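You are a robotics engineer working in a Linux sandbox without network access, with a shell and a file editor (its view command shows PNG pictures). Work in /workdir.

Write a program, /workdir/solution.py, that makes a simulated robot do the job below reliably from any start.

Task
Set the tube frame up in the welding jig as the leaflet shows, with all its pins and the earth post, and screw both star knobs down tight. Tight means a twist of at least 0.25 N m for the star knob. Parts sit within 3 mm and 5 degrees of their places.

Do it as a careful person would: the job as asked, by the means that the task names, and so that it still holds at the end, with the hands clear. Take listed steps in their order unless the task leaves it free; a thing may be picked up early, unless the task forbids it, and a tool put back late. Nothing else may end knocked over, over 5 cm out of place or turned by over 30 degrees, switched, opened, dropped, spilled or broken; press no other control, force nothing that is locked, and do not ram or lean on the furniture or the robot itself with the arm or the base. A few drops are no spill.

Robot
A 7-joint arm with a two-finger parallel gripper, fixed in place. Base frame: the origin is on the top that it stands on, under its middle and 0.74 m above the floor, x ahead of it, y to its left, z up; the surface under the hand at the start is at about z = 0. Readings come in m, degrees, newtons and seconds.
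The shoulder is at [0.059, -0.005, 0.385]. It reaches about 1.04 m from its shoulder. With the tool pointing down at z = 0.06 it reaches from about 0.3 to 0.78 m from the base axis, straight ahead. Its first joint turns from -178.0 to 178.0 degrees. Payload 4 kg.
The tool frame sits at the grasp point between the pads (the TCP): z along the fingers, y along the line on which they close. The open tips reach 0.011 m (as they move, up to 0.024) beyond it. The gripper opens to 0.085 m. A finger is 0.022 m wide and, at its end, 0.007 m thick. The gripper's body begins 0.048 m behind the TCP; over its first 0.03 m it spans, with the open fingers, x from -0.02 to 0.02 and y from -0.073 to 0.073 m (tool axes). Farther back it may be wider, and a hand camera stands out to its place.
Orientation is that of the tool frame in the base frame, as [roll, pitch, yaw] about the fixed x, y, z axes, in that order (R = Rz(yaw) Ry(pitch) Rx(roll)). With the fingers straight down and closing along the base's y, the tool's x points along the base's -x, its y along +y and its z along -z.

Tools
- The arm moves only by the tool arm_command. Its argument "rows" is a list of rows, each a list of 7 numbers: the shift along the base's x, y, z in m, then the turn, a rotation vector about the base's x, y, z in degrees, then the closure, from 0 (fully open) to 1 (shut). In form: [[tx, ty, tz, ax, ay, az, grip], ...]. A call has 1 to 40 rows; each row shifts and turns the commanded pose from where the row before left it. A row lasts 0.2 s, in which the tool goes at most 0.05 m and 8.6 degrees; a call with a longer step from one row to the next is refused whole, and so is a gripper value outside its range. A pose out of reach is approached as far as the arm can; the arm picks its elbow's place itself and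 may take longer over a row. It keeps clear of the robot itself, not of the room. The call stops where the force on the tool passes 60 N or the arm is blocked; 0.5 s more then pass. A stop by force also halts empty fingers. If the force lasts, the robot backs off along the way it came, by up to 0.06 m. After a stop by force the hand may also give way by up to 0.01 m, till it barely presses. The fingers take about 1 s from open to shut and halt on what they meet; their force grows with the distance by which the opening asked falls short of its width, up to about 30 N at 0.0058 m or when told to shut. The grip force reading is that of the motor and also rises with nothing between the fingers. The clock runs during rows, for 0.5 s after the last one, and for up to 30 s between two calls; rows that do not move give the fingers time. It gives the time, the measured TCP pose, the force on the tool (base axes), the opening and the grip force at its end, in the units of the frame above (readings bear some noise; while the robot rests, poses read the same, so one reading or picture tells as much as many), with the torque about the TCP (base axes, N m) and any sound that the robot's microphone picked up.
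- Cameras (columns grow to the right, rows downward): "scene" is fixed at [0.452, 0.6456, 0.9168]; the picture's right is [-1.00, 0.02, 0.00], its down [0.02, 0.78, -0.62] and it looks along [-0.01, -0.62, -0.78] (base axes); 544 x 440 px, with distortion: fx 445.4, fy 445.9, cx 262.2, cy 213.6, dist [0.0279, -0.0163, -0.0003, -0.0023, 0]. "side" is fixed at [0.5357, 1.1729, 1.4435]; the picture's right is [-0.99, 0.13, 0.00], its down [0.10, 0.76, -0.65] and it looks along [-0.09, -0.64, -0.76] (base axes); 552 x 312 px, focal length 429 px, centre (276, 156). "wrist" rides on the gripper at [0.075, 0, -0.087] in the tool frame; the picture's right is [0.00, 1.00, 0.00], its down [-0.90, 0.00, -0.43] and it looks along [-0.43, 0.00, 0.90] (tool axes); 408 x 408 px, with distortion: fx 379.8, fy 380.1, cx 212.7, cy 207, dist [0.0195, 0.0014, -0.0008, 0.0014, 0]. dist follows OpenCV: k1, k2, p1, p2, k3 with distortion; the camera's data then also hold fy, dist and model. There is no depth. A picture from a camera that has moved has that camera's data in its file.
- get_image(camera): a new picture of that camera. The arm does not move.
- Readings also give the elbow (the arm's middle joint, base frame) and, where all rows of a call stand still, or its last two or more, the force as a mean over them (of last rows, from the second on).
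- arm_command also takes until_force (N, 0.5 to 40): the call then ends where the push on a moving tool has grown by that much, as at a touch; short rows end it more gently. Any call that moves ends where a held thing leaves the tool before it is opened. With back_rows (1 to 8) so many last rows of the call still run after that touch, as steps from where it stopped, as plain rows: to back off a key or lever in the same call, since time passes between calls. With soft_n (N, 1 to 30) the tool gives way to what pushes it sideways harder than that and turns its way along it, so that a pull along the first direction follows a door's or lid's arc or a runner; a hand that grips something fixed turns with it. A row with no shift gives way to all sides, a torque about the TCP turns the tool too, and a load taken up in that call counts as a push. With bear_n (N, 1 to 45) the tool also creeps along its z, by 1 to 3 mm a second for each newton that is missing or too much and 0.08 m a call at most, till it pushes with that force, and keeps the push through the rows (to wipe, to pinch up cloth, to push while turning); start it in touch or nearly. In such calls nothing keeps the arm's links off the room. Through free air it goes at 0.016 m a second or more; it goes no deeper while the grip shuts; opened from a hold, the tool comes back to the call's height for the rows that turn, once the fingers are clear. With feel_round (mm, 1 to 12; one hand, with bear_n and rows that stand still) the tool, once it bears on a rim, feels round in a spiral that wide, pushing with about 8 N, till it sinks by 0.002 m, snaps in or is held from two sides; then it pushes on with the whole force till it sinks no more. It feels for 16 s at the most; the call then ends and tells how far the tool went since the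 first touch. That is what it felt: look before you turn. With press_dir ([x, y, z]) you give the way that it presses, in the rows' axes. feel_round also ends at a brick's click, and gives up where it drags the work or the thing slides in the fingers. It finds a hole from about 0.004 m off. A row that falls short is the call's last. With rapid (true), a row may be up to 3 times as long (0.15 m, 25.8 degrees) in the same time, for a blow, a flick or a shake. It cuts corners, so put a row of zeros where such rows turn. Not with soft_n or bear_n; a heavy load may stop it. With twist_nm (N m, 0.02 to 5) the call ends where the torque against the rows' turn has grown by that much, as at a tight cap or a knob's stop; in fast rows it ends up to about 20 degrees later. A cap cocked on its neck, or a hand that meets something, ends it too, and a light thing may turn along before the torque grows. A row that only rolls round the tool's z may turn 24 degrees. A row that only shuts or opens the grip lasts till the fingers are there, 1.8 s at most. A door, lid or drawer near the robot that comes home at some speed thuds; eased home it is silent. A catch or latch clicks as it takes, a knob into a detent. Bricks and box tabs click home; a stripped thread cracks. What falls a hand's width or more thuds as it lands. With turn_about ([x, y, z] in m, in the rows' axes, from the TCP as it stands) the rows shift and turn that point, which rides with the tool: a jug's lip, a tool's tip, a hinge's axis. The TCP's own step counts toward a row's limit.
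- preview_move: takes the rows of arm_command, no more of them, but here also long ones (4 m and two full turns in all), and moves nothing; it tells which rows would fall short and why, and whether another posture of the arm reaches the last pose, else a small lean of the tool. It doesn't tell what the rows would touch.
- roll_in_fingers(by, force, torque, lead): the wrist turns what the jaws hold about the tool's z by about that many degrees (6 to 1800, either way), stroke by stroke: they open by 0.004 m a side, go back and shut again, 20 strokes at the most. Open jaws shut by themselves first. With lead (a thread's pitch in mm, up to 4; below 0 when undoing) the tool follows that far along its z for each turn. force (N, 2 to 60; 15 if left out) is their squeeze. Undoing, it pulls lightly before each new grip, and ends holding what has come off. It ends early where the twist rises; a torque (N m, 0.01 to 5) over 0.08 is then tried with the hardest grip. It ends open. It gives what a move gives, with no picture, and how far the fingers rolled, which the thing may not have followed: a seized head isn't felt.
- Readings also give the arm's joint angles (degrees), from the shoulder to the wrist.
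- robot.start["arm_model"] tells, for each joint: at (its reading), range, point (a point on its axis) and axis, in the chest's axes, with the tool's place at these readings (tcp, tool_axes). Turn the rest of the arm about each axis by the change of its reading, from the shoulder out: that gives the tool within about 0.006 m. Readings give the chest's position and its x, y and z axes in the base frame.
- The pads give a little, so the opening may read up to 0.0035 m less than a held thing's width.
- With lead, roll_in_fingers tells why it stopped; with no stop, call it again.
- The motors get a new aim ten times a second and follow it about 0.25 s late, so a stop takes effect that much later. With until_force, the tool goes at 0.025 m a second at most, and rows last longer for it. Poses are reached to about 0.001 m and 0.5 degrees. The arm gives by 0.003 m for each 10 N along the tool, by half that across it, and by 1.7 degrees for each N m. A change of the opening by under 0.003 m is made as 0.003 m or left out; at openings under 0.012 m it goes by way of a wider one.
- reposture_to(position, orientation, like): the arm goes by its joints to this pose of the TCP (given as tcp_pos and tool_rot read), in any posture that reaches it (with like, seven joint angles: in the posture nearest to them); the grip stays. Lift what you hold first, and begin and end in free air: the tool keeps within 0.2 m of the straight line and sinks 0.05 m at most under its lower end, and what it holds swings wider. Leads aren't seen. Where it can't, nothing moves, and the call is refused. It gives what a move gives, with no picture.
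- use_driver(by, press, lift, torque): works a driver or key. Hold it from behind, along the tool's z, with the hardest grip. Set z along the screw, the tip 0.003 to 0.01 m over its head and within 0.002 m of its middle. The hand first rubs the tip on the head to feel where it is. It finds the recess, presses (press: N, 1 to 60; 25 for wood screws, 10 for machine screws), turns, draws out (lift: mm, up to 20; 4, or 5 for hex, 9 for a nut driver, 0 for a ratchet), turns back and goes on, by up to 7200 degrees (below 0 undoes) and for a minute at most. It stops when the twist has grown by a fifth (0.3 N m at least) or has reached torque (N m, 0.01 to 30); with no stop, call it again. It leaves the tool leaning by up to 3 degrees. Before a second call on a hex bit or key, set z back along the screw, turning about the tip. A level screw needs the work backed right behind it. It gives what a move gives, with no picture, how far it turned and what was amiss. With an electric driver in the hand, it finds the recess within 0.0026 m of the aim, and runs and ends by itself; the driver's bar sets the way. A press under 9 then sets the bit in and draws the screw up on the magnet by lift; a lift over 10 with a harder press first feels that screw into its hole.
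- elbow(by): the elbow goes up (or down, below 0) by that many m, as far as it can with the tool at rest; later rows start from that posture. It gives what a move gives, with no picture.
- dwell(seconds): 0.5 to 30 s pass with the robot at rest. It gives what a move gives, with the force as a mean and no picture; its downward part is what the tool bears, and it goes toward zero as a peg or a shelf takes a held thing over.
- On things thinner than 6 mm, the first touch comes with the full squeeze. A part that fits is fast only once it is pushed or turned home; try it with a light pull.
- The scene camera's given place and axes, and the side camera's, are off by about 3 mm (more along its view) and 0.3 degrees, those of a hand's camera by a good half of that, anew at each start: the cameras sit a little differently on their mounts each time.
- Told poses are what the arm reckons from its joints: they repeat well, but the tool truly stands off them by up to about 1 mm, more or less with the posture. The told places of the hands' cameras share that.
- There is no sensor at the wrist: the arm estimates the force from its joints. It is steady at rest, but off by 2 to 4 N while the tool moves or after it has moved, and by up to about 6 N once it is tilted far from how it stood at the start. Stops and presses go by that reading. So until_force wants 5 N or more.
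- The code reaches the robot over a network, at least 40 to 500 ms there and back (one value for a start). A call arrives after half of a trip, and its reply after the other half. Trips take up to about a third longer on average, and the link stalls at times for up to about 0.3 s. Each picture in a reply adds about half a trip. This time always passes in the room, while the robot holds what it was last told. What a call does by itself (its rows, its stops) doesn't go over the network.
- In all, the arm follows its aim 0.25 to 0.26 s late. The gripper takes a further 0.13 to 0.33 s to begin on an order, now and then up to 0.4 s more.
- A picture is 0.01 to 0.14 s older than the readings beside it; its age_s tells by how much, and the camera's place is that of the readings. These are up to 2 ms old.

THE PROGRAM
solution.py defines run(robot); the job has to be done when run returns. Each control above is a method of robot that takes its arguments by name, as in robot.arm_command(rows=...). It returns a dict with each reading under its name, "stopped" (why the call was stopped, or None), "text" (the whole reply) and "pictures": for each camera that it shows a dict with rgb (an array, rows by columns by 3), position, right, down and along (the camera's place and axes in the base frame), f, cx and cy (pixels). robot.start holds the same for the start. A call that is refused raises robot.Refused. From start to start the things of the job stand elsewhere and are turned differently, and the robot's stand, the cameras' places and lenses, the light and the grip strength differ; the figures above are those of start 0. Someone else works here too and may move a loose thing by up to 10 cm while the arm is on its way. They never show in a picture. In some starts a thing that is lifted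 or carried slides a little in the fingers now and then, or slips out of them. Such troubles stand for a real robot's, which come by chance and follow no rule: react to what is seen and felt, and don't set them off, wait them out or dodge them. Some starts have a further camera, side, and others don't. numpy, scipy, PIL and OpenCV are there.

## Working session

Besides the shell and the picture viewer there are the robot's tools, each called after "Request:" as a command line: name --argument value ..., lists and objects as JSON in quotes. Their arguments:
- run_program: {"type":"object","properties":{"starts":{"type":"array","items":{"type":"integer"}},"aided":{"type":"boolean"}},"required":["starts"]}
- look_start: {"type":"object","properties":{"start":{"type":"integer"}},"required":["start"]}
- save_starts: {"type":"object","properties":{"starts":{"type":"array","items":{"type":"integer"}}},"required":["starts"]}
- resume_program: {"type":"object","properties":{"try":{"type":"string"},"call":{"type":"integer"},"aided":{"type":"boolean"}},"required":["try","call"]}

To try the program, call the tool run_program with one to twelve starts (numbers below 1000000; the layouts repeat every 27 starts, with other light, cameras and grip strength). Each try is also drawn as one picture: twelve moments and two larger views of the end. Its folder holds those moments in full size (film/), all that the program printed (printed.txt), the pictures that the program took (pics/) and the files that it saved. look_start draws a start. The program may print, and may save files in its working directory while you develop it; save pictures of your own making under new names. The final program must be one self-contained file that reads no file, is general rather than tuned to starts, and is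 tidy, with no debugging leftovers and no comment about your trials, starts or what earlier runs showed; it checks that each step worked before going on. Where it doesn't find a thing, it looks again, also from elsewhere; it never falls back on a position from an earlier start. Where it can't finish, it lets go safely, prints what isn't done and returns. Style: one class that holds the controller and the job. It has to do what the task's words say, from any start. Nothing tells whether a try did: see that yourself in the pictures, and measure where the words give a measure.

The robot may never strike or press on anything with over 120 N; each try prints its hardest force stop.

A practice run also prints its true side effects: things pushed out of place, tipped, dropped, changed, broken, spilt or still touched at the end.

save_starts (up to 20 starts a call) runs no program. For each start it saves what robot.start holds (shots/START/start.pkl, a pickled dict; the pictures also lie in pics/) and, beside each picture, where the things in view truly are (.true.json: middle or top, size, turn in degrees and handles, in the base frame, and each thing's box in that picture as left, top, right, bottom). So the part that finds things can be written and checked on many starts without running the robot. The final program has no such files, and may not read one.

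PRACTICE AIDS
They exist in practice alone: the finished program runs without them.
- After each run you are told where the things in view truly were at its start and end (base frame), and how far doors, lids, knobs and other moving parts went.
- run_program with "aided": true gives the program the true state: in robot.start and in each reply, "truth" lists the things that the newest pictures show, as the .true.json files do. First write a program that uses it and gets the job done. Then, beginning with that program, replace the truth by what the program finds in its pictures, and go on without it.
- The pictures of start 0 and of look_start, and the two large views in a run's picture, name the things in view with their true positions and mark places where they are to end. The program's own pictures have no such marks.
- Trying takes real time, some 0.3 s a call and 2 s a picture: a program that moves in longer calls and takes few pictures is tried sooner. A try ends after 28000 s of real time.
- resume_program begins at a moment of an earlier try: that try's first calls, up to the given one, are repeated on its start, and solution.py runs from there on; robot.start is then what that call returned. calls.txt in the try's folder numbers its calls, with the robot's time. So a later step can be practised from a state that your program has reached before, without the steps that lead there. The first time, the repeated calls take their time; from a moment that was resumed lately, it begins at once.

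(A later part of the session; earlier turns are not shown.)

```bash
cd /workdir && cat src/a_head.py src/b_body.py
```

```text
"""Sets a tube frame up in a welding jig: pins, tubes, clamp bars, star knobs, earth post.

Lengths are in metres and angles in degrees. A pose is a 4 x 4 matrix in the base frame.
A part's own frame has its origin in the middle of its foot, z up and x along its length.
A solid is a convex body, given as rows of planes (nx, ny, nz, d) with n . p + d <= 0 inside.
"""
import contextlib
import itertools
import math
from types import SimpleNamespace as Record

import cv2
import numpy as np
from scipy.linalg import block_diag
from scipy.sparse.csgraph import dijkstra
from scipy.spatial.transform import Rotation

MM = 0.001
UP = np.array([0.0, 0.0, 1.0])

# The jig, in its own frame: the origin is the middle of its top, the red ring is at +x, +y.
JIG_SIZE = np.array([350, 250, 40]) * MM
OUTER_PINS = np.array([(100, -100), (-100, -100), (100, 100), (-100, 100)]) * MM
INNER_PINS = np.array([(100, 0), (150, 0), (-100, 0), (-150, 0)]) * MM
EARTH_HOLE = np.array([150, 100]) * MM
HOLES = np.array([(x, y) for x in range(-150, 151, 50) for y in range(-100, 101, 50)
                  if (abs(x), y) != (50, 0)]) * MM
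STUDS = np.array([(50, 0), (-50, 0)]) * MM
SHANK, THREAD, PITCH = 18 * MM, 9 * MM, 1.5 * MM
HOLE_RADIUS, RING_RADII = 8 * MM, (10 * MM, 17 * MM)
LOBES, BORE_RADIUS = 7, 5.1 * MM
STAR_RADIUS, STAR_DEPTH, STAR_STAND = 19.2 * MM, 2.6 * MM, 18 * MM

# Round parts as (radius, height) along their outline; long parts as (length, width, height).
PROFILES = {
    "pin": np.array([(6.3, 0), (7.8, 1.5), (7.8, 18), (12, 18), (12, 32.5), (9, 39)]) * MM,
    "post": np.array([(6.3, 0), (7.8, 1.5), (7.8, 18), (12, 18), (12, 26), (8, 26), (8, 55),
                      (10, 55), (10, 59), (8, 61)]) * MM,
    "knob": np.array([(10.5, 0), (10.5, 12), (19.2, 12), (19.2, 25.5)]) * MM,
    "stud": np.array([(12, 0), (12, 18), (9, 22), (5, 22), (5, 47)]) * MM,
}
BLOCKS = {
    "long": np.array([274, 25, 25]) * MM,
    "short": np.array([174, 25, 25]) * MM,
    "cross": np.array([124, 25, 25]) * MM,
    "bar": np.array([170, 28, 12]) * MM,
    "rack": np.array([244, 100, 24]) * MM,
}
RACK_HOLES = np.array([(x, y) for x in range(-100, 101, 50) for y in (-27.5, 27.5)]) * MM
MITRED, SHANKED = ("long", "short"), ("pin", "post")
TUBES, TUBE_CORNER, TUBE_WALL = ("long", "short", "cross"), 1.7 * MM, 2 * MM
FURNITURE = ("jig", "leaflet")
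PARTS = {"bar": 2, "post": 1, "long": 2, "short": 2, "cross": 2, "knob": 2, "pin": 8}
NAMES = {"bar": "clamp bar", "post": "earth post", "long": "long mitred tube", "short": "short mitred tube",
         "cross": "cross tube", "knob": "star knob", "pin": "stop pin"}

# The leaflet's easel from the side as (back, up), starting at its front edge, and its width.
EASEL = np.array([(0, 0), (190, 0), (190, 4), (156, 262), (151, 263), (0, 4)]) * MM
EASEL_WIDTH = 420 * MM

# The ways a thing rests: a round one's pitch or a long one's roll, then the height, half length
# and half width of what shows of it from above.
ATTITUDES = {
    "long": {"upright": (0, 25, 137, 12.5), "lying": (-90, 25, 137, 12.5), "inverted": (90, 25, 137, 12.5)},
    "short": {"upright": (0, 25, 87, 12.5), "lying": (-90, 25, 87, 12.5), "inverted": (90, 25, 87, 12.5)},
    "cross": {"upright": (0, 25, 62, 12.5)},
    "bar": {"upright": (0, 12, 85, 14), "lying": (90, 28, 85, 6)},
    "rack": {"upright": (0, 24, 122, 50)},
    "pin": {"upright": (0, 37, 10, 10), "lying": (90, 17, 19, 9), "inverted": (180, 21, 11, 11)},
    "post": {"upright": (0, 59, 10, 10), "lying": (90, 17, 30, 9), "inverted": (180, 59, 10, 10)},
    "knob": {"upright": (0, 25, 18, 18), "lying": (-90, 27, 11, 17), "inverted": (180, 16, 18, 18),
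             "leaning": (-58, 25, 16, 18)},
}
TOPPLED = ("lying", "leaning")
NEUTRAL, BLUE, COPPER, FOREIGN = range(4)
COLOURS = {"bar": BLUE, "post": COPPER, "rack": FOREIGN}

# Where the fingers go on a resting part: the width between them, the places along the part,
# and how high their lowest corner stays over the surface, the liked values first.
GRIPS = {
    ("pin", "upright"): (24, (0,), (20,)),
    ("pin", "lying"): (24, (10, 6, 13), (2,)),
    ("pin", "inverted"): (24, (0,), (7, 11)),
    ("post", "upright"): (24, (0,), (20,)),
    ("post", "lying"): (24, (-8, -3), (2,)),
    ("post", "inverted"): (24, (0,), (30,)),
    ("knob", "upright"): (37, (0,), (11,)),
    ("knob", "lying"): (37, (-6,), (6,)),
    ("knob", "leaning"): (37, (-5,), (6,)),
    ("knob", "inverted"): (37, (0,), (2,)),
    ("long", "upright"): (25, (0, 20, -20, 40, -40), (7, 13, 18)),
    ("short", "upright"): (25, (28, -28, 0, 42, -42), (7, 13, 18)),
    ("cross", "upright"): (25, (28, -28, 0, 42, -42), (7, 13, 18)),
    ("bar", "upright"): (28, (0, 22, -22, 42, -42), (2.5, 5)),
    ("bar", "lying"): (12, (0, 22, -22), (18,)),
    **{(kind, attitude): (25, (0, 20, -20), (18,)) for kind in MITRED for attitude in ("lying", "inverted")},
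}
TIPPING = 56
TILTS = (0, 5, -5, 10, -10, 17, -17, 24, -24, 31, -31, 38, -38, 45, -45, 52, -52, 59)
HOVER, PEEK = 85 * MM, 42 * MM

# A part's way into its seat, as offsets (along, outward, up, pitch) from it. A long tube is pushed
# against its pins, a short one comes in from outside the mitres, a cross tube dips one end first.
ENTRIES = {
    "pin": [(0, 0, 22, 0), (0, 0, -1, 0)],
    "post": [(0, 0, 22, 0), (0, 0, -1, 0)],
    "long": [(0, -1.5, 26, 0), (0, -1.5, 1.5, 0), (0, 1.4, 1.5, 0), (0, 1.4, -1, 0)],
    "short": [(0, 2.3, 30, 0), (0, 2.3, 21, 0), (0, 0.2, 18.5, 0), (0, 0.2, -1, 0)],
    "cross": [(-1.2, 0, 32, 2.5), (-1.2, 0, 25, 2.5), (1.2, 0, 25, 2.5), (1, 0, 19, 0), (0, 0, -1, 0)],
    "bar": [(0, 0, 26, 0), (0, 0, -1, 0)],
    "knob": [(0, 0, 15, 0), (0, 0, 5, 0)],
}

# The twist in N m that a knob has to withstand, and the degrees that the wrist gives for each N m.
TIGHTENING, WRIST_GIVE = 0.4, 1.7
FULL_GAP, KNOB_GAP = 0.0852, 0.047

# The angle of the first joint from which the upper arm is behind the robot's pole; the planes of a solid.
BEHIND_POLE, PLANES = 112, 14


def pose(place=(0, 0, 0), yaw=0.0, pitch=0.0, roll=0.0):
    """The pose at a place, turned by Rz(yaw) Ry(pitch) Rx(roll)."""
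    out = np.eye(4)
    out[:3, :3] = Rotation.from_euler("xyz", [roll, pitch, yaw], degrees=True).as_matrix()
    out[:len(place), 3] = place
    return out


def shifted(frame, shift):
    out = frame.copy()
    out[:3, 3] += shift
    return out


def stepped(frame, shift, turn):
    """A pose after a shift and a turn, given as a rotation vector about the base's axes."""
    out = shifted(frame, shift)
    out[:3, :3] = Rotation.from_rotvec(turn, degrees=True).as_matrix() @ frame[:3, :3]
    return out


def carry(frame, points):
    """Points given in a frame, in that frame's parent."""
    return np.asarray(points) @ frame[:3, :3].T + frame[:3, 3]


def placed(frames, points):
    """The same points in each of several frames, as frames x points x 3."""
    return np.asarray(points) @ frames[:, :3, :3].transpose(0, 2, 1) + frames[:, None, :3, 3]


def invert(frame):
    out = np.eye(4)
    out[:3, :3] = frame[:3, :3].T
    out[:3, 3] = -frame[:3, :3].T @ frame[:3, 3]
    return out


def twisted(twists):
    """The pose, or poses, of a shift and a rotation vector in radians."""
    rows = np.reshape(twists, (-1, 6))
    out = np.tile(np.eye(4), (len(rows), 1, 1))
    out[:, :3, :3], out[:, :3, 3] = Rotation.from_rotvec(rows[:, 3:]).as_matrix(), rows[:, :3]
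    return out.reshape(*np.shape(twists)[:-1], 4, 4)


def twist_of(frame):
    return np.r_[frame[:3, 3], Rotation.from_matrix(frame[:3, :3]).as_rotvec()]


def adjoint(frame):
    """The matrix that takes a small twist from a frame to that frame's parent."""
    turn = frame[:3, :3]
    return np.block([[turn, np.cross(frame[:3, 3], turn.T).T], [np.zeros((3, 3)), turn]])


def leeway(x, y, z, roll, pitch, yaw, frame=np.eye(4)):
    """The weight matrix for a twist that may be so many mm and degrees along a frame's axes."""
    spread = np.r_[np.array([x, y, z]) * MM, np.radians([roll, pitch, yaw])] + 1e-6
    scaled = adjoint(invert(frame)) / spread[:, None]
    return scaled.T @ scaled


def turn_between(a, b):
    """The rotation vector about the base's axes that turns pose a into pose b."""
    return Rotation.from_matrix(b[:3, :3] @ a[:3, :3].T).as_rotvec(degrees=True)


def bearing(vector):
    return math.degrees(math.atan2(vector[1], vector[0]))


def heading(angle):
    return np.array([math.cos(math.radians(angle)), math.sin(math.radians(angle)), 0.0])


def wrap(angle):
    return (angle + 180) % 360 - 180


def norm(vectors):
    return np.linalg.norm(vectors, axis=-1)


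def unit(vectors):
    return vectors / np.maximum(norm(vectors), 1e-12)[..., None]


def ramp(values, zero, one):
    return ((values - zero) / (one - zero)).clip(0, 1)


def new_thing(kind, frame, attitude="upright", doubt=0.0, score=0.0):
    """What is known of a thing: how it rests, how far that may be off, and its seat once it has one."""
    return Record(kind=kind, pose=frame, attitude=attitude, doubt=doubt, score=score, racked=False, astray=False,
                  seat=None, looks=0)


class Setback(Exception):
    """A step did not work; the message says why."""


class JigSetter:
    """The controller and the job."""

    # ------------------------------------------------------------------ shapes and clearance

    @staticmethod
    def prism(outline, bottom, top, frame=np.eye(4)):
        """The solid over a convex, anticlockwise outline."""
        outline = np.asarray(outline, float)
        along = unit(np.roll(outline, -1, 0) - outline)
        out = np.c_[along[:, 1], -along[:, 0]]
        planes = np.tile([0.0, 0.0, 1.0, -top], (PLANES, 1))
        planes[1] = 0, 0, -1, bottom
        planes[2:2 + len(out)] = np.c_[out, np.zeros(len(out)), -(out * outline).sum(1)]
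        return planes @ invert(frame)

    def box(self, low, high, frame=np.eye(4)):
        outline = [low[:2], (high[0], low[1]), high[:2], (low[0], high[1])]
        return self.prism(outline, low[2], high[2], frame)

    def drum(self, radius, bottom, top, frame=np.eye(4)):
        angles = np.arange(PLANES - 2) * 2 * np.pi / (PLANES - 2)
        return self.prism(1.02 * radius * np.c_[np.cos(angles), np.sin(angles)], bottom, top, frame)

    @staticmethod
    def outline(kind):
        """A long part seen from above; a mitred tube has its longer side at +y."""
        x, y = BLOCKS[kind][:2] / 2
        cut = 2 * y if kind in MITRED else 0
        return np.array([(cut - x, -y), (x - cut, -y), (x, y), (-x, y)])

    def solids(self, kind, frame, girth=max):
        """The solids that a thing consists of; a taper counts with its girth."""
        if kind in PROFILES:
            steps = itertools.pairwise(PROFILES[kind])
            return [self.drum(girth(a[0], b[0]), a[1], b[1], frame) for a, b in steps if b[1] > a[1]]
        if kind in BLOCKS:
            return [self.prism(self.outline(kind), 0, BLOCKS[kind][2], frame)]
        if kind == "unseen":
            return [self.box((-2, 0.15, 0), (2, 2, 0.27), frame)]
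        if kind == "leaflet":
            return [self.prism(EASEL, -EASEL_WIDTH / 2, EASEL_WIDTH / 2, frame @ pose(yaw=90, roll=90))]
        x, y, height = JIG_SIZE * (0.5, 0.5, 1)
        tabs = [self.box((-x - 0.018, side - 0.011, -height), (x + 0.018, side + 0.011, 0.009 - height),
                         frame) for side in (-0.09, 0.09)]
        studs = [solid for stud in STUDS for solid in self.solids("stud", frame @ pose(stud))]
        return [self.box((-x, -y, -height), (x, y, 0), frame)] + tabs + studs

    def stand(self):
        """The robot's own plate, pedestal, column, and its pole with the head."""
        return [self.box((-0.1, -0.137, 0.068), (0.122, 0.213, 0.102)),
                self.drum(0.125, 0, 0.07),
                self.drum(0.052, 0.1, 0.43, pose(self.shoulder[:2])),
                self.drum(0.035, 0.1, 0.92, pose((-0.06, 0.17))),
                self.box((-0.1, 0.105, 0.76), (0.045, 0.235, 0.93))]

    def obstacles(self, without=(), margin_of_doubt=True):
        """All solids known to stand in the way."""
        found = self.stand()
        for thing in self.things:
            if not any(thing is other for other in without):
                grown = (0, 0, 0, thing.doubt if margin_of_doubt else 0)
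                found += [solid - grown for solid in self.solids(thing.kind, thing.pose)]
        return np.array(found)

    def furniture(self):
        """The solids that stay where they are."""
        return self.obstacles([thing for thing in self.things if thing.kind not in FURNITURE and not thing.seat], False)

    def airspace(self):
        """The obstacles, and a layer over the table and the jig for things that may have moved there."""
        layers = [self.box((-2, -2, -1), (2, 2, self.level + 0.045))]
        if self.calibrated:
            layers.append(self.box(JIG_SIZE * (-0.5, -0.5, 0), JIG_SIZE * (0.5, 0.5, 0.9), self.jig.pose))
        return np.vstack([self.obstacles(), layers])

    def skin(self, kind):
        """Points on a part's surface, in its own frame."""
        if kind in PROFILES:
            ring = np.array([heading(angle) for angle in range(0, 360, 30)])
            return np.vstack([ring * radius + UP * z for radius, z in PROFILES[kind]])
        if kind == "jig":
            return np.array(list(itertools.product((-0.5, 0.5), (-0.5, 0.5), (-1, 0)))) * JIG_SIZE
        if kind == "leaflet":
            return np.array([(x, *corner) for x in np.linspace(-0.5, 0.5, 9) * EASEL_WIDTH for corner in EASEL])
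        corners = self.outline(kind)
        rim = np.vstack([np.linspace(a, b, int(norm(b - a) / 0.012) + 2)
                         for a, b in zip(corners, np.roll(corners, -1, 0))])
        return np.vstack([np.c_[rim, np.full(len(rim), z)] for z in (0, BLOCKS[kind][2])])

    @staticmethod
    def tip_reach(gap):
        """How far the finger tips stand out beyond the TCP at an opening."""
        return math.sqrt(0.05715 ** 2 - (gap / 2 - 0.0049) ** 2) - 0.0323

    def hand_balls(self, gap):
        """Balls (x, y, z, radius) in the tool frame that outline the hand and the wrist."""
        tip = self.tip_reach(gap) / MM
        finger = [(x, y, tip - up, 0) for x in (-11, -5.5, 0, 5.5, 11) for y in (0, 7)
                  for up in (0, 6, 12, 20, 28)]
        finger += [(x, y, tip - up, 0) for x in (-7.5, 0, 7.5)
                   for y, up in ((13, 6), (13, 13), (13.5, 20), (15, 27))]
        finger += [(x, y, tip - up, 5) for x in (-10, 0, 10)
                   for y, up in ((3, 39), (12, 38), (24, 46), (3, 52))]
        finger = np.array(finger, float) + (0, gap / 2 / MM, 0, 0)
        middle = (gap / 2 / MM + 20 + 56) / 2
        side = [(x, y, z, 12) for x in (-7, 7) for y, z in ((middle, -52), (56, -76), (24, -68))]
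        side = np.vstack([finger, side])
        body = [(x, y, -58, 10) for x in (-10, 10) for y in (-10, 10)]
        body += [(-42, y, z, 16) for y in (-6, 6) for z in (-95, -115)]
        body += [(80, y, -100, 19) for y in (-8, 8)] + [(55, 0, -112, 14)]
        body += [(62, y, -149, 23) for y in (-26, 0, 26)]
        body += [(0, 0, -z, 46) for z in (125, 160, 200, 240, 280, 310)]
        return np.vstack([side, side * (1, -1, 1, 1), np.add(body, (0, 0, 0, 3))]) * MM

    def load_balls(self, kind, in_hand):
        points = carry(in_hand, self.skin(kind))
        return np.c_[points, np.zeros(len(points))]

    def clearance(self, tools, balls, solids, floor=True):
        """For each tool pose, the least distance of the balls from the solids, table and wall."""
        points = placed(np.reshape(tools, (-1, 4, 4)), balls[:, :3])
        return self.distance(points, balls[:, 3], solids, floor).min(1)

    def distance(self, points, radii, solids, floor=True):
        """Distances up to 0.05 from balls (poses x balls x 3) to solids, table and wall."""
        least = np.full(points.shape[:2], 0.05)
        if floor:
            least = np.minimum(least, points[..., 2] - self.level - radii)
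        if self.table is not None:
            off_table = (points @ self.table[2:6, :3].T + self.table[2:6, 3]).max(-1)
            in_own_room = 0.45 - norm(points[..., :2])
            least = np.minimum(least, np.maximum(-off_table, in_own_room) - radii)
        middles = points.mean(1)
        spread = (norm(points - middles[:, None]) + radii).max(1)
        for solid in solids:
            near = (middles @ solid[:, :3].T + solid[:, 3]).max(-1) < spread + 0.05
            if near.any():
                apart = (solid[:, :3] @ points[near].reshape(-1, 3).T + solid[:, 3:]).max(0)
                least[near] = np.minimum(least[near], apart.reshape(-1, len(radii)) - radii)
        return least

    def gaps_to(self, thing, points):
        """Distances up to 0.05 from points to a thing."""
        return self.distance(points[None], np.zeros(len(points)), self.solids(thing.kind, thing.pose), False)[0]

    # ------------------------------------------------------------------ kinematics

    def learn_arm(self):
        start = self.robot.start
        model = start["arm_model"]
        chest = pose(start["chest position"])
        chest[:3, :3] = np.array(start["chest axes"]).T
        self.home = np.array(model["at"])
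        self.limits = np.array(model["range"]).T
        self.pivots = carry(chest, model["point"])
        self.axes = unit(np.array(model["axis"]) @ chest[:3, :3].T)
        tool = pose(model["tcp"])
        tool[:3, :3] = Rotation.from_matrix(np.array(model["tool_axes"]).T).as_matrix()
        self.home_tool = chest @ tool
        self.shoulder = np.array([*self.pivots[0, :2], self.pivots[1, 2]])
        joints = [self.shoulder, self.pivots[3], self.pivots[5], self.home_tool[:3, 3]]
        self.links = norm(np.diff(joints, axis=0))

    def forward(self, joints):
        """Tool poses, elbows and wrists for rows of joint angles."""
        joints = np.atleast_2d(joints)
        chain = np.tile(np.eye(4), (len(joints), 1, 1))
        places = []
        for axis, pivot, turn in zip(self.axes, self.pivots, (joints - self.home).T):
            places.append(chain[:, :3, :3] @ pivot + chain[:, :3, 3])
            step = np.tile(np.eye(4), (len(joints), 1, 1))
            step[:, :3, :3] = Rotation.from_rotvec(turn[:, None] * axis, degrees=True).as_matrix()
            step[:, :3, 3] = pivot - step[:, :3, :3] @ pivot
            chain = chain @ step
        return chain @ self.home_tool, places[3], places[5]

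    def in_reach(self, tools):
        """Whether the wrist is neither too near the shoulder nor too far from it."""
        tools = np.asarray(tools)
        span = norm(tools[..., :3, 3] - tools[..., :3, 2] * self.links[2] - self.shoulder)
        return (span > 0.254) & (span < 0.722)

    def postures(self, tool):
        """Joint angles that reach a tool pose, and how awkward each posture is."""
        if not self.in_reach(tool):
            return np.zeros((0, 7)), np.zeros(0)
        upper, fore, hand = self.links
        wrist = tool[:3, 3] - tool[:3, 2] * hand - self.shoulder
        span = norm(wrist)
        bend = math.acos((span ** 2 - upper ** 2 - fore ** 2) / (2 * upper * fore))
        lift = math.atan2(fore * math.sin(bend), upper + fore * math.cos(bend))
        swivel = np.arange(-48, 49, 6) + 0.01
        aim = Rotation.from_euler("ZY", [math.atan2(wrist[1], wrist[0]), math.acos(wrist[2] / span)])
        arm = (aim * Rotation.from_euler("z", swivel[:, None], degrees=True)
               * Rotation.from_euler("y", -lift))
        rest = ((arm * Rotation.from_euler("y", bend)).inv()
                * Rotation.from_matrix(tool[:3, :3] @ np.diag([-1.0, -1.0, 1.0])))

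        def both_ways(turns):
            m = turns.as_matrix()
            angles = np.degrees([np.arctan2(m[:, 1, 2], m[:, 0, 2]), np.arccos(m[:, 2, 2].clip(-1, 1)),
                                 np.arctan2(m[:, 2, 1], -m[:, 2, 0])]).T
            return angles, angles * (1, -1, 1) + (180, 0, 180)

        bends = np.full(len(swivel), math.degrees(bend))
        joints = np.vstack([np.c_[a, bends, b] for a in both_ways(arm) for b in both_ways(rest)])
        joints = wrap(joints * (1, 1, -1, 1, -1, 1, -1))
        spare = np.array([8, 8, 8, 0, 12, 8, 14])
        fine = ((joints > self.limits[0] + spare) & (joints < self.limits[1] - spare)).all(1)
        fine &= (joints[:, 0] < BEHIND_POLE) & (np.abs(joints[:, 2]) < 100)
        awkward = ((np.tile(swivel, 4) / 30) ** 2 + (joints[:, 2] / 70) ** 2
                   + (joints[:, 4] / 90) ** 2 + (joints[:, 6] / 125) ** 4
                   + (np.minimum(joints[:, 1] + 8, 0) / 12) ** 2)
        return joints[fine], awkward[fine]

    def arm_clearance(self, joints, solids):
        """The least clearance of upper arm and forearm in each of these postures."""
        _, elbows, wrists = self.forward(joints)
        shares = np.linspace(0, 1, 7)[:, None]
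        links = np.concatenate([self.shoulder + (elbows - self.shoulder)[:, None] * shares[3:],
                                elbows[:, None] + (wrists - elbows)[:, None] * shares[1:]], 1)
        radii = np.array([50, 52, 60, 70, 60, 50, 45, 45, 50, 55]) * MM
        return self.distance(links, radii, solids).min(1)

    def easiest(self, tool, near=None, count=1):
        """The best postures for a tool pose that keep the arm off its stand, with their costs."""
        joints, cost = self.postures(tool)
        if len(joints):
            room = self.arm_clearance(joints, self.stand())
            joints, cost = joints[room > 0.012], (cost + 40 * (0.05 - room))[room > 0.012]
            if near is not None:
                cost = cost + np.abs(joints - near).sum(1) / 150
        order = np.argsort(cost)[:3 * count:3]
        return joints[order], cost[order]

    def moving_balls(self):
        balls = self.hand_balls(self.gap)
        if self.held:
            balls = np.vstack([balls, self.load_balls(self.held.kind, self.held.in_hand)])
        return balls

    def detours(self, here, end, scatter):
        """Postures to go by: over both ends of a way, round the stand, and some at random."""
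        stops = []
        for joints in (here, end):
            tool = self.forward(joints)[0][0]
            offset = (tool[:3, 3] - self.shoulder) * (1, 1, 0)
            for rise, share in ((0.07, 0), (0.13, 0.3), (0.2, 1), (0, 0.6)):
                inward = (unit(offset) * 0.42 - offset) * share
                stops += list(self.easiest(shifted(tool, UP * rise + inward), joints, 2)[0])
            stops += list(joints + self.dice.normal(size=(scatter, 7)) * (30, 15, 30, 12, 20, 12, 20))
        for side, spin, (out, height) in itertools.product(range(-150, 91, 30), (here[6], end[6]),
                                                           ((0.3, 0.2), (0.42, 0.22), (0.42, 0.33))):
            hub = self.shoulder * (1, 1, 0) + heading(side) * out + UP * height
            stops += list(self.easiest(pose(hub, side + spin, roll=180))[0])
        stops = np.array(stops).reshape(-1, 7)
        return stops[((stops > self.limits[0] + 4) & (stops < self.limits[1] - 4)).all(1)]

    def route(self, goal, barred=()):
        """Postures that lead to a tool pose clear of everything, not through the barred ones."""
        balls, solids = self.moving_balls(), self.airspace()
        here = np.array(self.reading["joint angles"])

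        def rooms(joints):
            return self.arm_clearance(joints, solids), self.clearance(self.forward(joints)[0], balls, solids)

        def free(a, b):
            steps = np.linspace(a, b, int(np.abs(b - a).max() / 2.5) + 3)
            if any(np.abs(steps[1:] - joints).max(1).min() < 3 for joints in barred):
                return False
            return all(room.min() >= min(wanted, room[0] - 0.001, room[-1] - 0.001)
                       for room, wanted in zip(rooms(steps), (0.008, 0.02)))

        ends, extra = self.easiest(goal, here, 3)
        if not len(ends):
            raise Setback("the place is out of reach")
        if free(here, ends[0]):
            return [ends[0]]
        for scatter in (0, 60):
            stops = self.detours(here, ends[0], scatter)
            arm, hand = rooms(stops)
            nodes = np.vstack([here, ends, stops[(arm > 0.01) & (hand > 0.02)]])
            costs = np.abs(nodes[:, None] - nodes).max(-1) + 25
            passed = set()
            for _ in range(400):
                lengths, before = dijkstra(costs, indices=0, return_predecessors=True)
                totals = lengths[1:1 + len(ends)] + 60 * extra
                if not np.isfinite(totals.min()):
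                    break
                way = [1 + int(np.argmin(totals))]
                while way[0] != 0:
                    way.insert(0, before[way[0]])
                for a, b in itertools.pairwise(way):
                    if (a, b) not in passed and not free(nodes[a], nodes[b]):
                        costs[a, b] = costs[b, a] = np.inf
                        break
                    passed.add((a, b))
                else:
                    return list(nodes[way[1:]])
        raise Setback("no clear way to the place")
```

```bash
cd /workdir && cat src/z_job.py
```

```text
    # ------------------------------------------------------------------ the job

    def __init__(self, robot):
        self.robot = robot
        self.closure = self.level = 0.0
        self.things, self.known, self.picks = [], {}, {}
        self.dice = np.random.default_rng(0)
        self.held = self.table = self.jig = None
        self.stations, self.references, self.letdowns = [], [], []
        self.seats = self.leaflet_order()
        self.note(robot.start)
        self.mount = self.told_mount = invert(self.tool) @ self.told_camera(robot.start["pictures"]["wrist"])
        self.learn_arm()
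        self.calibrated, self.vain_searches = False, 0
        self.first_view = self.make_view(robot.start["pictures"]["wrist"], True)

    @staticmethod
    def leaflet_order():
        """The parts' places in the jig, in the order of the leaflet."""
        def seat(kind, x, y, z=0.0, yaw=0):
            return Record(kind=kind, pose=pose((x, y, z), yaw), loose=False, turned=0, moves=0, setbacks=[])

        tube, bar = BLOCKS["long"][2], BLOCKS["bar"][2]
        return ([seat("pin", *hole, -SHANK) for hole in np.vstack([OUTER_PINS, INNER_PINS])]
                + [seat("long", 0, 0.075, yaw=0), seat("long", 0, -0.075, yaw=180),
                   seat("short", 0.125, 0, yaw=-90), seat("short", -0.125, 0, yaw=90),
                   seat("cross", 0.075, 0, yaw=90), seat("cross", -0.075, 0, yaw=90)]
                + [seat("bar", *stud, tube, 90) for stud in STUDS]
                + [seat("knob", *stud, tube + bar) for stud in STUDS]
                + [seat("post", *EARTH_HOLE, -SHANK)])

    def open_seats(self):
        """The seats that are empty, or whose knob is not tight yet."""
        return [seat for seat in self.seats if seat.loose or not self.filled(seat)]

    def advance(self, seat):
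        """Makes one move towards filling a seat."""
        if seat.loose:
            return self.tighten(seat)
        plan = self.plan(seat)
        try:
            if not self.approach(plan):
                return
            if plan.slide is not None:
                return self.drag(plan)
            self.pick(plan)
        except Setback:
            if any(thing is plan.thing for thing in self.things):
                self.letdowns.append(plan.thing)
                self.forget(plan.thing)
            raise
        self.put(plan)
        if plan.seat is not None or plan.thing.astray:
            self.inspect(seat, plan.seat is not None)
        if plan.seat is not None and not self.filled(seat):
            raise Setback("it does not lie in its place")

    def work(self):
        """Fills the seats in their order, with as many moves and fresh starts as that takes."""
        upset, sought = False, {}
        while self.open_seats():
            seat = self.open_seats()[0]
            last = [setback for setback in seat.setbacks[-5:] if "slipped" not in setback]
            seat.moves += 1
            if seat.moves > 50 or len(last) == 5 and len(set(last)) == 1:
                raise Setback(f"the {NAMES[seat.kind]} did not get to its place")
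            if self.vain_searches > 3:
                raise Setback(f"parts are lost: {', '.join(NAMES[kind] for kind in self.missing(PARTS))}")
            try:
                if upset or self.missing(PARTS) not in ({}, sought):
                    self.recover(seat)
                    sought = self.missing(PARTS)
                else:
                    self.advance(seat)
                upset = False
            except Setback as setback:
                print(f"{seat.kind}: {setback}")
                seat.setbacks.append(str(setback))
                upset = True

    def run(self):
        """Does the job, leaves the hand empty and clear, and tells what is not done."""
        try:
            self.survey()
            self.work()
        except Setback as setback:
            print(f"Giving up: {setback}.")
        with contextlib.suppress(Setback):
            self.free_hand()
        with contextlib.suppress(Setback):
            if self.held:
                self.set_down()
        undone = [f"{NAMES[seat.kind]} at {np.round(seat.pose[:2, 3] / MM)} mm {'loose' if seat.loose else 'not set'}"
                  for seat in self.open_seats()]
        print("Not done: " + "; ".join(undone) if undone else "The frame is set up and clamped.")
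```

```bash
cd /workdir && bash kn.sh 036_start60 | tail -30; cat src/c_move.py src/h_handle.py
```

```text
HOLD [-0.16 0.18 -1.06 -0. -1.8 0.02] like 0.59
 #553 t1371 {'until_force': 20, 0.0} z 93.8 F [-1. -1. 4.5] gap 28.1 Tz -0.02 e [-0.3 0.25 2.22] [0.29 0. 0.09]
PLAN 0.1s ('knob', 'upright', array([250.38, 171.36, 0.03]), 'seat', 'cost 0.4', 'tilt', 0, 0, 'open 55', 'hand', array([ 0. , -0. , 34.21]), 1)
HOLD [ 0.18 0.04 -0.29 -0. -0.09 0. ] like 0.30
 #573 t1426 {'until_force': 20, 0.0} z 120.3 F [-1.4 -1.1 12.2] gap 37.6 Tz -0.10 e [ 0.02 -0.02 4.31] [-0.11 -0.25 -0. ]
 #574 t1434 {tw0.6, -257.1} z 118.8 F [-2.5 1.7 18.4] gap 37.6 Tz -0.10  e [-0.81 -0.33 3.87] [-0.09 -0.29 0.41]
 #581 t1455 {tw0.5, -252.1} z 117.9 F [-3.2 -1.7 -0.3] gap 37.6 Tz -0.11  e [-0.82 -0.31 -0.15] [-0.22 -0.04 0.11]
 #587 t1475 {tw0.5, -252.1} z 116.8 F [-3.9 0. -1.7] gap 38.1 Tz 0.02  e [-0.72 -0.41 -0.25] [-0.24 -0.18 -0.09]
 #593 t1495 {tw0.5, -252.1} z 115.9 F [-3.7 -1.1 0.3] gap 37.2 Tz -0.09  e [-0.82 -0.31 -0.05] [-0.08 -0.06 -0.09]
 #599 t1516 {tw0.5, -252.1} z 115. F [-2.4 -2.3 -0.8] gap 38.1 Tz -0.09  e [-1.02 -0.61 0.15] [-0.16 -0.12 -0.19]
 #605 t1537 {tw0.5, -252.1} z 113.9 F [-3.2 0. -1. ] gap 37.2 Tz -0.04  e [-0.52 -0.41 0.05] [-0.16 -0.12 -0.09]
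 #611 t1558 {tw0.5, -252.1} z 112.7 F [-2.3 -0.3 -0.7] gap 38.1 Tz -0.13  e [-0.82 -0.31 -0.05] [-0.08 -0.06 -0.09]
 #617 t1578 {tw0.5, -252.1} z 111.4 F [-2.2 -3.3 -2.2] gap 37.6 Tz -0.15  e [-1.02 -0.61 -0.25] [-0.28 0.04 -0.29]
 #623 t1595 {tw0.5, -252.1} z 111.4 F [ 2.4 -0.8 0. ] gap 37.2 Tz -0.45  STOP  row 10 e [-0.32 0.09 0.75] [ -0.34 -0.06 178.41]
PLAN 0.0s ('knob', 'upright', array([487.93, 254.69, 0.03]), 'seat', 'cost 0.4', 'tilt', 0, 0, 'open 55', 'hand', array([ 0. , -0. , 34.21]), 1)
HOLD [ 0.61 0.21 -0.38 0. 0.09 -0. ] like 0.40
 #644 t1649 {'until_force': 20, 0.0} z 119.7 F [ 0. -1.2 12.5] gap 38.1 Tz -0.11 e [-0.18 0.41 3.98] [-0.25 -0.17 -0.05]
 #645 t1656 {tw0.6, -257.1} z 118.9 F [-2.4 0. 13.4] gap 38.1 Tz -0.07  e [-0.77 -0.04 4.27] [ 0.04 -0.2 -0.03]
 #652 t1677 {tw0.5, -252.1} z 118.8 F [-1.2 -1. -2.1] gap 37.6 Tz 0.00  e [0.2 0.45 0.35] [-0.02 0.14 -0.13]
 #658 t1698 {tw0.5, -252.1} z 117.9 F [-1.3 -1.6 2.7] gap 38.1 Tz -0.12  e [-0.2 0.15 0.55] [-0.04 -0.22 -0.23]
 #664 t1718 {tw0.5, -252.1} z 116.7 F [-1.2 1.9 -0.8] gap 37.2 Tz -0.09  e [-0.2 0.45 0.45] [ 0.04 -0.28 -0.13]
 #670 t1739 {tw0.5, -252.1} z 115.6 F [-1.2 0.9 -1.2] gap 38.1 Tz -0.13  e [-0.4 0.35 0.35] [-0.12 -0.16 -0.03]
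 #676 t1760 {tw0.5, -252.1} z 114.7 F [-0.9 -1.5 5.1] gap 37.6 Tz -0.03  e [-0.2 0.15 0.55] [-0.06 -0.08 -0.03]
 #682 t1781 {tw0.5, -252.1} z 113. F [-2.5 -0.9 -0.4] gap 37.6 Tz -0.07  e [-0.5 -0.05 -0.05] [-0.06 -0.08 -0.23]
 #688 t1801 {tw0.5, -252.1} z 112.4 F [-2.3 -1. -0.7] gap 38.1 Tz 0.03  e [-0.6 0.05 0.45] [-0.2 -0.1 0.07]
 #694 t1818 {tw0.5, -252.1} z 111.5 F [-0.1 0.4 0. ] gap 37.2 Tz -0.45  STOP  row 10 e [-0.2 -0.25 0.55] [ 0.07 -0.44 179.77]
PLAN 1.4s ('post', 'upright', array([655.19, 47.65, 0.03]), 'seat', 'cost 1.0', 'tilt', 0, 0, 'open 42', 'hand', array([ 0. , -0. , 44.41]), 1)
PLAN 1.2s ('post', 'upright', array([648.96, 46.05, 0.03]), 'seat', 'cost 1.0', 'tilt', 0, 0, 'open 42', 'hand', array([ 0. , -0. , 44.41]), 1)
HOLD [-0.16 0.14 0.09 0.02 -0.06 -0. ] like 0.42
 #719 t1873 {'until_force': 20, 0.0} z 66.3 F [ 0.4 -1. 2.1] gap 23.6 Tz -0.07 e [-0.36 -0.02 0.67] [0.1 0.14 0.1 ]
    # ------------------------------------------------------------------ moving

    def note(self, reading, aim=None):
        """Keeps a reading and the commanded pose, and checks the grip. Tells whether the arm followed."""
        self.reading = reading
        self.tool = pose(reading["tcp_pos"], *reading["tool_rot"][::-1])
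        self.gap = reading["finger_gap"]
        followed = aim is not None and not reading["stopped"] and norm(aim[:3, 3] - self.tool[:3, 3]) < 0.008
        self.aim = aim if followed else self.tool
        if self.held and not self.spans(self.held.width):
            held, self.held = self.held, None
            self.set_gap(0)
            if self.gap > 0.005:
                self.held, held.width = held, self.gap
            raise Setback("it has slipped")
        return followed

    def spans(self, width):
        return -0.0045 < self.gap - width < 0.002

    def command(self, tools, **options):
        """Moves through some poses, a row for each. Tells whether it got there without a stop."""
        aim, rows = self.aim, []
        for tool in tools:
            shift, turn = np.round(tool[:3, 3] - aim[:3, 3], 4), np.round(turn_between(aim, tool), 1)
            aim = stepped(aim, shift, turn)
            rows.append(np.r_[shift, turn, self.closure].tolist())
        try:
            reading = self.robot.arm_command(rows=rows, **options)
        except self.robot.Refused as refusal:
            raise Setback(f"a move was refused: {refusal}") from None
        return self.note(reading, aim)

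    def line(self, *goals, step=0.02, **options):
        """Moves in straight lines through some poses, with a short rest at each."""
        tools = []
        for here, goal in itertools.pairwise((self.aim, *goals)):
            shift, turn = goal[:3, 3] - here[:3, 3], turn_between(here, goal)
            count = min(40 // len(goals) - 1, math.ceil(max(norm(shift) / step, norm(turn) / 5, 1)))
            tools += [stepped(here, shift * share, turn * share) for share in np.arange(1, count + 1) / count] + [goal]
        return self.command(tools, **options)

    def feel_to(self, *goals, force=8):
        """Moves slowly through some poses, ending at a touch. Tells whether there was none."""
        return self.line(*goals, step=0.005, until_force=force)

    def travel(self, goal):
        """Goes to a pose in free air, by the joints, round whatever stands in the way."""
        barred = []
        while len(barred) < 4:
            here, stops = np.array(self.reading["joint angles"]), []
            for stop in self.route(goal, barred):
                count = math.ceil(max(np.abs(stop - here) / (60, 60, 60, 60, 90, 60, 360)))
                stops += list(np.linspace(here, stop, max(count, 1) + 1)[1:])
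                here = stop
            for tool, stop in zip([*self.forward(stops)[0][:-1], goal], stops):
                if not self.repose(tool, stop):
                    barred.append(stop)
                    break
            else:
                return
        raise Setback("the arm found no way to the place")

    def repose(self, tool, joints, splits=4):
        """One stretch of a way by the joints, in halves if need be. Tells whether the robot took it."""
        angles = Rotation.from_matrix(tool[:3, :3]).as_euler("xyz", degrees=True)
        try:
            reading = self.robot.reposture_to(position=tool[:3, 3].tolist(), orientation=angles.tolist(),
                                              like=joints.tolist())
        except self.robot.Refused:
            half = (joints + self.reading["joint angles"]) / 2
            return (splits > 0 and self.repose(self.forward(half)[0][0], half, splits - 1)
                    and self.repose(tool, joints, splits - 1))
        self.note(reading, tool)
        if reading["stopped"]:
            raise Setback(f"the arm was stopped: {reading['stopped']}")
        return True

    def set_gap(self, gap):
        self.closure = min(1.0, max(0.0, 1 - gap / FULL_GAP))
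        self.command([self.aim])


    # ------------------------------------------------------------------ handling parts

    def approach(self, plan):
        """Goes to just over a part and fits the plan to a last look. Tells whether the plan holds."""
        before = plan.thing.pose
        self.set_gap(plan.opening)
        self.travel(plan.tool @ pose((0, 0, -HOVER)))
        as_known = self.relocate(plan.thing, self.snap())
        change = plan.thing.pose @ invert(before)
        plan.tool, plan.lift = change @ plan.tool, [change @ tool for tool in plan.lift]
        return as_known

    def drag(self, plan):
        """Draws a part along the table under the shut finger tips, then looks where it has got to."""
        self.set_gap(0)
        self.line(plan.tool @ pose((0, 0, -0.03)))
        self.feel_to(shifted(plan.tool, UP * 0.004), shifted(plan.tool, -UP * 0.004))
        self.line(self.aim, shifted(self.aim, plan.slide), step=0.002, bear_n=12, press_dir=(-UP).tolist())
        self.rise()
        self.set_gap(FULL_GAP)
        self.forget(plan.thing)
        self.look_again(plan.tool[:3, 3])

    def pick(self, plan):
        """Comes down on a part, grips it and lifts it."""
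        self.line(plan.tool @ pose((0, 0, -0.06)))
        if not self.feel_to(plan.tool):
            raise Setback("the fingers met something on the way down")
        in_hand = self.centred(invert(self.tool) @ plan.tool @ plan.in_hand, plan.in_hand)
        self.set_gap(0)
        askew = 0.002 <= self.gap - plan.width < 0.012
        if not (askew or self.spans(plan.width)):
            raise Setback("the fingers did not get hold of it")
        self.forget(plan.thing)
        self.held = Record(kind=plan.thing.kind, in_hand=in_hand, width=self.gap if askew else plan.width)
        for tool in plan.lift:
            self.line(tool, step=0.015)
        if askew:
            self.held.in_hand = pose(roll=15) @ in_hand
            raise Setback("it sits askew between the fingers")

    @staticmethod
    def centred(in_hand, planned):
        """A part's pose in the hand once the pads have squared and centred it."""
        off = twist_of(in_hand @ invert(planned))
        return twisted(off * (1, 0, 1, 0, 1, 0)) @ planned

    def check_hold(self, view):
        """Measures how the held part sits between the fingers, where it may have slid down or swung."""
        held, down = self.held, -view.tool[2, :3]
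        pads = view.tool @ pose((0, 0, self.tip_reach(self.gap) - 0.007), pitch=bearing(down[[2, 0]]))
        slips = np.array(list(itertools.product(range(-6, 7), range(-2, 13), range(-24, 25, 2))))
        on_pads = invert(pads) @ view.tool @ held.in_hand
        swung = {turn: pads @ pose(pitch=turn) @ on_pads for turn in set(slips[:, 2])}
        frames = [shifted(swung[turn], pads[:3, :3] @ (x, 0, z) * MM) for x, z, turn in slips]
        odds = np.abs(slips) @ (0.012, 0.003, 0.004)
        best = np.argmax(self.likeness(held.kind, frames, [view], held=True, like=swung[0]) - odds)
        across = pads[:3, 0] * slips[best, 0] * MM
        expected = shifted(frames[best], -across * (norm(across) < 0.0025))
        loose = leeway(0.7, 0.3, 1, 0.1, 1, 0.1, invert(expected) @ pads)
        frame = self.fit(held.kind, frames[best], [view], loose, held=True, reaches=(2, 1.5, 1, 1), expected=expected)
        held.in_hand = invert(view.tool) @ frame

    def jig_in(self, view):
        """The jig's pose as one close view shows it, which takes out the arm's own errors there."""
        before = [thing for thing in self.things if thing.seat is not None]
        solids = [solid - (0, 0, 0, 0.002) for thing in before for solid in self.solids(thing.kind, thing.pose)]
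        if self.held:
            solids += [solid - (0, 0, 0, 0.002) for solid in self.solids(self.held.kind, view.tool @ self.held.in_hand)]
        arm = leeway(0.7, 0.7, 0.7, 0.05, 0.05, 0.15, invert(self.jig.pose) @ view.tool)
        return self.fit("jig", self.jig.pose, [view], arm, solids)

    def put(self, plan):
        """Carries the held part to its goal and lets go of it there."""
        for _ in range(2):
            self.travel(shifted(plan.goal @ invert(self.held.in_hand), UP * HOVER))
            self.line(shifted(plan.goal @ invert(self.held.in_hand), UP * PEEK))
            view = self.snap()
            self.check_hold(view)
            if plan.seat is None:
                self.feel_to(shifted(plan.goal @ invert(self.held.in_hand), -UP * 0.002))
                break
            goal = self.jig_in(view) @ invert(self.jig.pose) @ plan.goal
            if self.enter(plan, goal):
                break
            self.rise()
        else:
            raise Setback("it does not go into its place")
        kind, self.held = self.held.kind, None
        if plan.seat is not None and kind == "knob":
            self.fill(plan.seat)
            self.screw(plan.seat, goal @ invert(plan.in_hand), goal[:3, 3], plan.sweep)
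        self.set_gap(plan.release)
        if plan.attitude is None:
            self.line(self.aim @ pose((0, 0, -0.04)), step=0.004)
        self.rise()
        if plan.attitude is None:
            self.set_gap(FULL_GAP)
            self.look_again(plan.goal[:3, 3])
        elif plan.seat is None:
            self.things.append(new_thing(kind, plan.goal, plan.attitude, 0.0015))

    def fill(self, seat):
        self.things.append(new_thing(seat.kind, self.jig.pose @ seat.pose))
        self.things[-1].seat = seat
        seat.loose, seat.turned = seat.kind == "knob", 0

    def filled(self, seat):
        """The part in a seat, or None."""
        return next((thing for thing in self.things if thing.seat is seat), None)

    def rise(self):
        self.line(shifted(self.aim, UP * HOVER))

    def enter(self, plan, goal):
        """Feels the held part into its seat. Tells whether it went in."""
        held, seated = self.held, self.jig.pose @ plan.seat.pose

        def height():
            skin = self.skin(held.kind)
            return carry(self.tool @ held.in_hand, skin[skin[:, 2] == 0])[:, 2].max() - seated[2, 3]

        tools = [goal @ pose(np.multiply(offset, MM), pitch=pitch) @ invert(held.in_hand)
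                 for *offset, pitch in ENTRIES[held.kind]]
        self.line(tools[0])
        lag = (self.aim[:3, :3] - self.tool[:3, :3]) @ held.in_hand[:3, 3]
        self.feel_to(*[shifted(tool, lag) for tool in tools], force=20)
        if held.kind == "knob":
            return self.catch_thread(goal[:3, 3], plan.sweep)
        if held.kind not in TUBES and height() > goal[2, 3] - seated[2, 3] + 0.006:
            self.command([self.aim] * 2, bear_n=15, feel_round=4, press_dir=(-UP).tolist())
        return height() < (0.005 if held.kind in TUBES else 0.012)

    def swing(self, axis, angle, step=8.0, lead=0.0, **options):
        """Turns the tool clockwise about the vertical through a point, going down by a lead each turn."""
        count = math.ceil(abs(angle) / step)
        return self.command([pose(axis - UP * lead * turn / 360, -turn) @ pose(-axis) @ self.aim
                             for turn in np.arange(1, count + 1) * angle / count], **options)

    def catch_thread(self, axis, sweep):
        """Turns a knob on its stud's end under a light push, then pulls to feel whether it holds."""
        self.swing(axis, sweep, lead=PITCH, twist_nm=0.6)
        rest = shifted(self.aim, UP * (self.tool[2, 3] - self.aim[2, 3]))
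        self.line(shifted(rest, UP * 0.003))
        caught = self.tool[2, 3] < rest[2, 3] + 0.0015
        self.line(rest)
        return caught

    def screw(self, seat, start, axis, sweep):
        """Screws a knob down in strokes from a tool pose, till it is down on its bar and tight.

        The twist is read from how far the wrist lags behind its aim.
        """
        def resists():
            self.swing(axis, 5, step=1)
            return turn_between(self.aim, self.tool)[2] > TIGHTENING * WRIST_GIVE

        needed = 360 * THREAD / PITCH
        for _ in range(math.ceil(1.5 * needed / sweep)):
            stroke = (bearing(start[:, 0]) - bearing(self.aim[:, 0]) + 30) % 360 - 30
            seat.turned += max(stroke, 20)
            self.set_gap(KNOB_GAP)
            self.swing(axis, -stroke)
            self.line(shifted(start, UP * max(0, THREAD - PITCH * seat.turned / 360)))
            self.set_gap(0)
            self.swing(axis, sweep - 5, lead=PITCH, twist_nm=0.5)
            if resists() and resists():
                seat.loose = seat.turned + sweep < 0.8 * needed
                break
        if seat.loose:
            raise Setback("it does not screw down")

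    def tighten(self, seat):
        """Comes down on a knob that already sits on its stud and screws it down."""
        first, sweep, tilt = self.plan_stroke(self.jig.pose @ seat.pose)
        start = first @ self.knob_grip(tilt)
        self.set_gap(KNOB_GAP)
        self.travel(shifted(start, UP * HOVER))
        change = self.jig_in(self.snap()) @ invert(self.jig.pose)
        self.screw(seat, change @ start, carry(change, first[:3, 3]), sweep)
        self.set_gap(KNOB_GAP)
        self.rise()

    def cocked(self, kind, seated, views):
        """The score of the best fit of a long part that is held up over its seat, at one end or at both."""
        half = BLOCKS[kind][0] / 2
        bases = [seated @ pose((0, 0, (left + right) / 2), pitch=math.degrees((left - right) / 2 / half))
                 for left, right in itertools.product((0, 0.016, 0.024), repeat=2) if left or right]
        return max(self.settle(kind, "upright", base, views).score for base in bases)

    def check_seat(self, seat, views, felt):
        """Notes the part that some views show in a seat or beside it. One that was felt home needs less proof.

        A shut mitre hardly shows, but it keeps its two tubes from lying far off lengthwise.
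        """
        seated, block = self.jig_in(views[0]) @ seat.pose, seat.kind in BLOCKS
        jointed = seat.kind == "short" or seat.kind == "long" and any(
            other.kind == "short" and self.filled(other) for other in self.seats)
        seen = self.settle(seat.kind, "upright", seated, views, 0.024 if block and not jointed else 0.006)
        rival = None if felt else self.rival(seen, views)
        needed = max(0.33 if felt else 0.52 if block else 0.45, rival.score - 0.03 if rival else 0,
                     self.cocked(seat.kind, seated, views) - 0.04 if block else 0)
        news = [self.novelty(view, COLOURS.get(seat.kind, NEUTRAL)) for view in views]
        top = self.top_view(seat.kind, "upright")[0]
        absent = self.agreement(seen.pose[None], top, views, news)[0] < -0.5 * len(views)
        if absent or seen.score < needed:
            return
        along, across, *_, turn = np.abs(twist_of(invert(seated) @ seen.pose))
        slack = 0.0026 if block else 0.0015
        if along < (0.0045 if jointed else slack) and across < slack and (turn < math.radians(3) or not block):
            self.fill(seat)
        elif block and seen.score > 0.5:
            seen.astray = True
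            self.things.append(seen)

    def recheck(self, seat, views):
        """Checks the tubes, or the unclamped bars, that a mishap may have knocked and that look different now."""
        clamped = [other.pose[0, 3] for other in self.seats if other.kind == "knob" and self.filled(other)]
        for other in self.seats:
            free_bar = other.kind == "bar" and other.pose[0, 3] not in clamped
            exposed = other.kind in TUBES if seat.kind in TUBES else free_bar
            if exposed and other is not seat and (thing := self.filled(other)):
                self.forget(thing)
                then = self.settle(thing.kind, "upright", thing.pose, self.references)
                if self.likeness(thing.kind, then.pose, views, self.furniture())[0] > then.score - 0.06:
                    self.things.append(thing)
                else:
                    self.check_seat(other, views, False)

    def all_in_order(self):
        return not self.missing(PARTS) and not any(thing.astray for thing in self.things)

    def inspect(self, seat, felt):
        """Looks whether a seat is filled and, after a setback there, whether the parts round it still lie right."""
        self.set_gap(FULL_GAP)
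        views = self.revisit(self.references)
        if not views:
            raise Setback("found no place to look from")
        vacant = [other for other in self.seats if not self.filled(other)]
        for other in vacant:
            likely = other.moves > 0 or other.kind == seat.kind in MITRED
            if likely and other.kind in self.missing(PARTS) and other.kind != "knob":
                self.check_seat(other, views, felt and other is seat)
        if any(other.setbacks for other in [seat, *vacant]) and self.all_in_order():
            self.recheck(seat, views)
        if self.all_in_order() and len(views) == len(self.references):
            self.references = views
            for view in views:
                view.before, view.things = None, list(self.things)
        return views

    def set_down(self):
        """Lowers the held part where it is till it touches, and lets go of it."""
        self.feel_to(shifted(self.aim, UP * (self.level - self.aim[2, 3])))
        self.held = None
        self.set_gap(self.gap + 0.008)
        self.rise()

    def park(self):
        """Sets the held part down on a clear spot of the table."""
        held = self.held
        thing = new_thing(held.kind, self.tool @ held.in_hand)
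        for drop, attitude in itertools.product((0, 0.006, 0.02), ATTITUDES[held.kind]):
            spots = self.free_spots(thing, attitude)
            goals = [(rank / 4, shifted(spot.pose, UP * drop) @ pose(yaw=turn)) for rank, spot in enumerate(spots)
                     for turn in self.spins(held.kind, attitude)]
            tools, costs = [goal @ invert(held.in_hand) for _, goal in goals], [cost for cost, _ in goals]
            place = goals and self.way_in(tools, costs, held.width, (4, 2.5), self.obstacles())
            if place:
                return self.put(Record(goal=goals[place.index][1], release=place.opening, seat=None, attitude=attitude))
        return self.set_down()

    def free_hand(self):
        """Sets down what the hand holds, and takes the hand up and away from what it may touch."""
        if not self.held:
            self.set_gap(max(self.gap + 0.006 * (self.closure == 1), 0.03))
        if self.tool[2, 3] < self.level + 0.125:
            self.line(self.aim @ pose((0, 0, -0.04)) if not self.held else self.aim)
            self.line(shifted(self.aim, UP * max(0, self.level + 0.14 - self.aim[2, 3])))
        if self.held:
            self.park()
        self.set_gap(FULL_GAP)

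    def recover(self, seat):
        """Frees the hand after a setback and looks what has become of the things, ever more widely."""
        place = self.tool[:3, 3]
        self.free_hand()
        self.look_again(place)
        views = self.inspect(seat, False)
        if self.missing(PARTS):
            self.search(place, views)
        for thing, stud in itertools.product(self.things, self.seats):
            off = carry(invert(self.jig.pose @ stud.pose), self.middle(thing) - UP * 0.02)
            on_stud = thing.kind == stud.kind == "knob" and norm(off * (3, 3, 1)) < 0.012
            if on_stud and thing.astray and thing.attitude == "upright":
                self.forget(thing)
                self.fill(stud)
```

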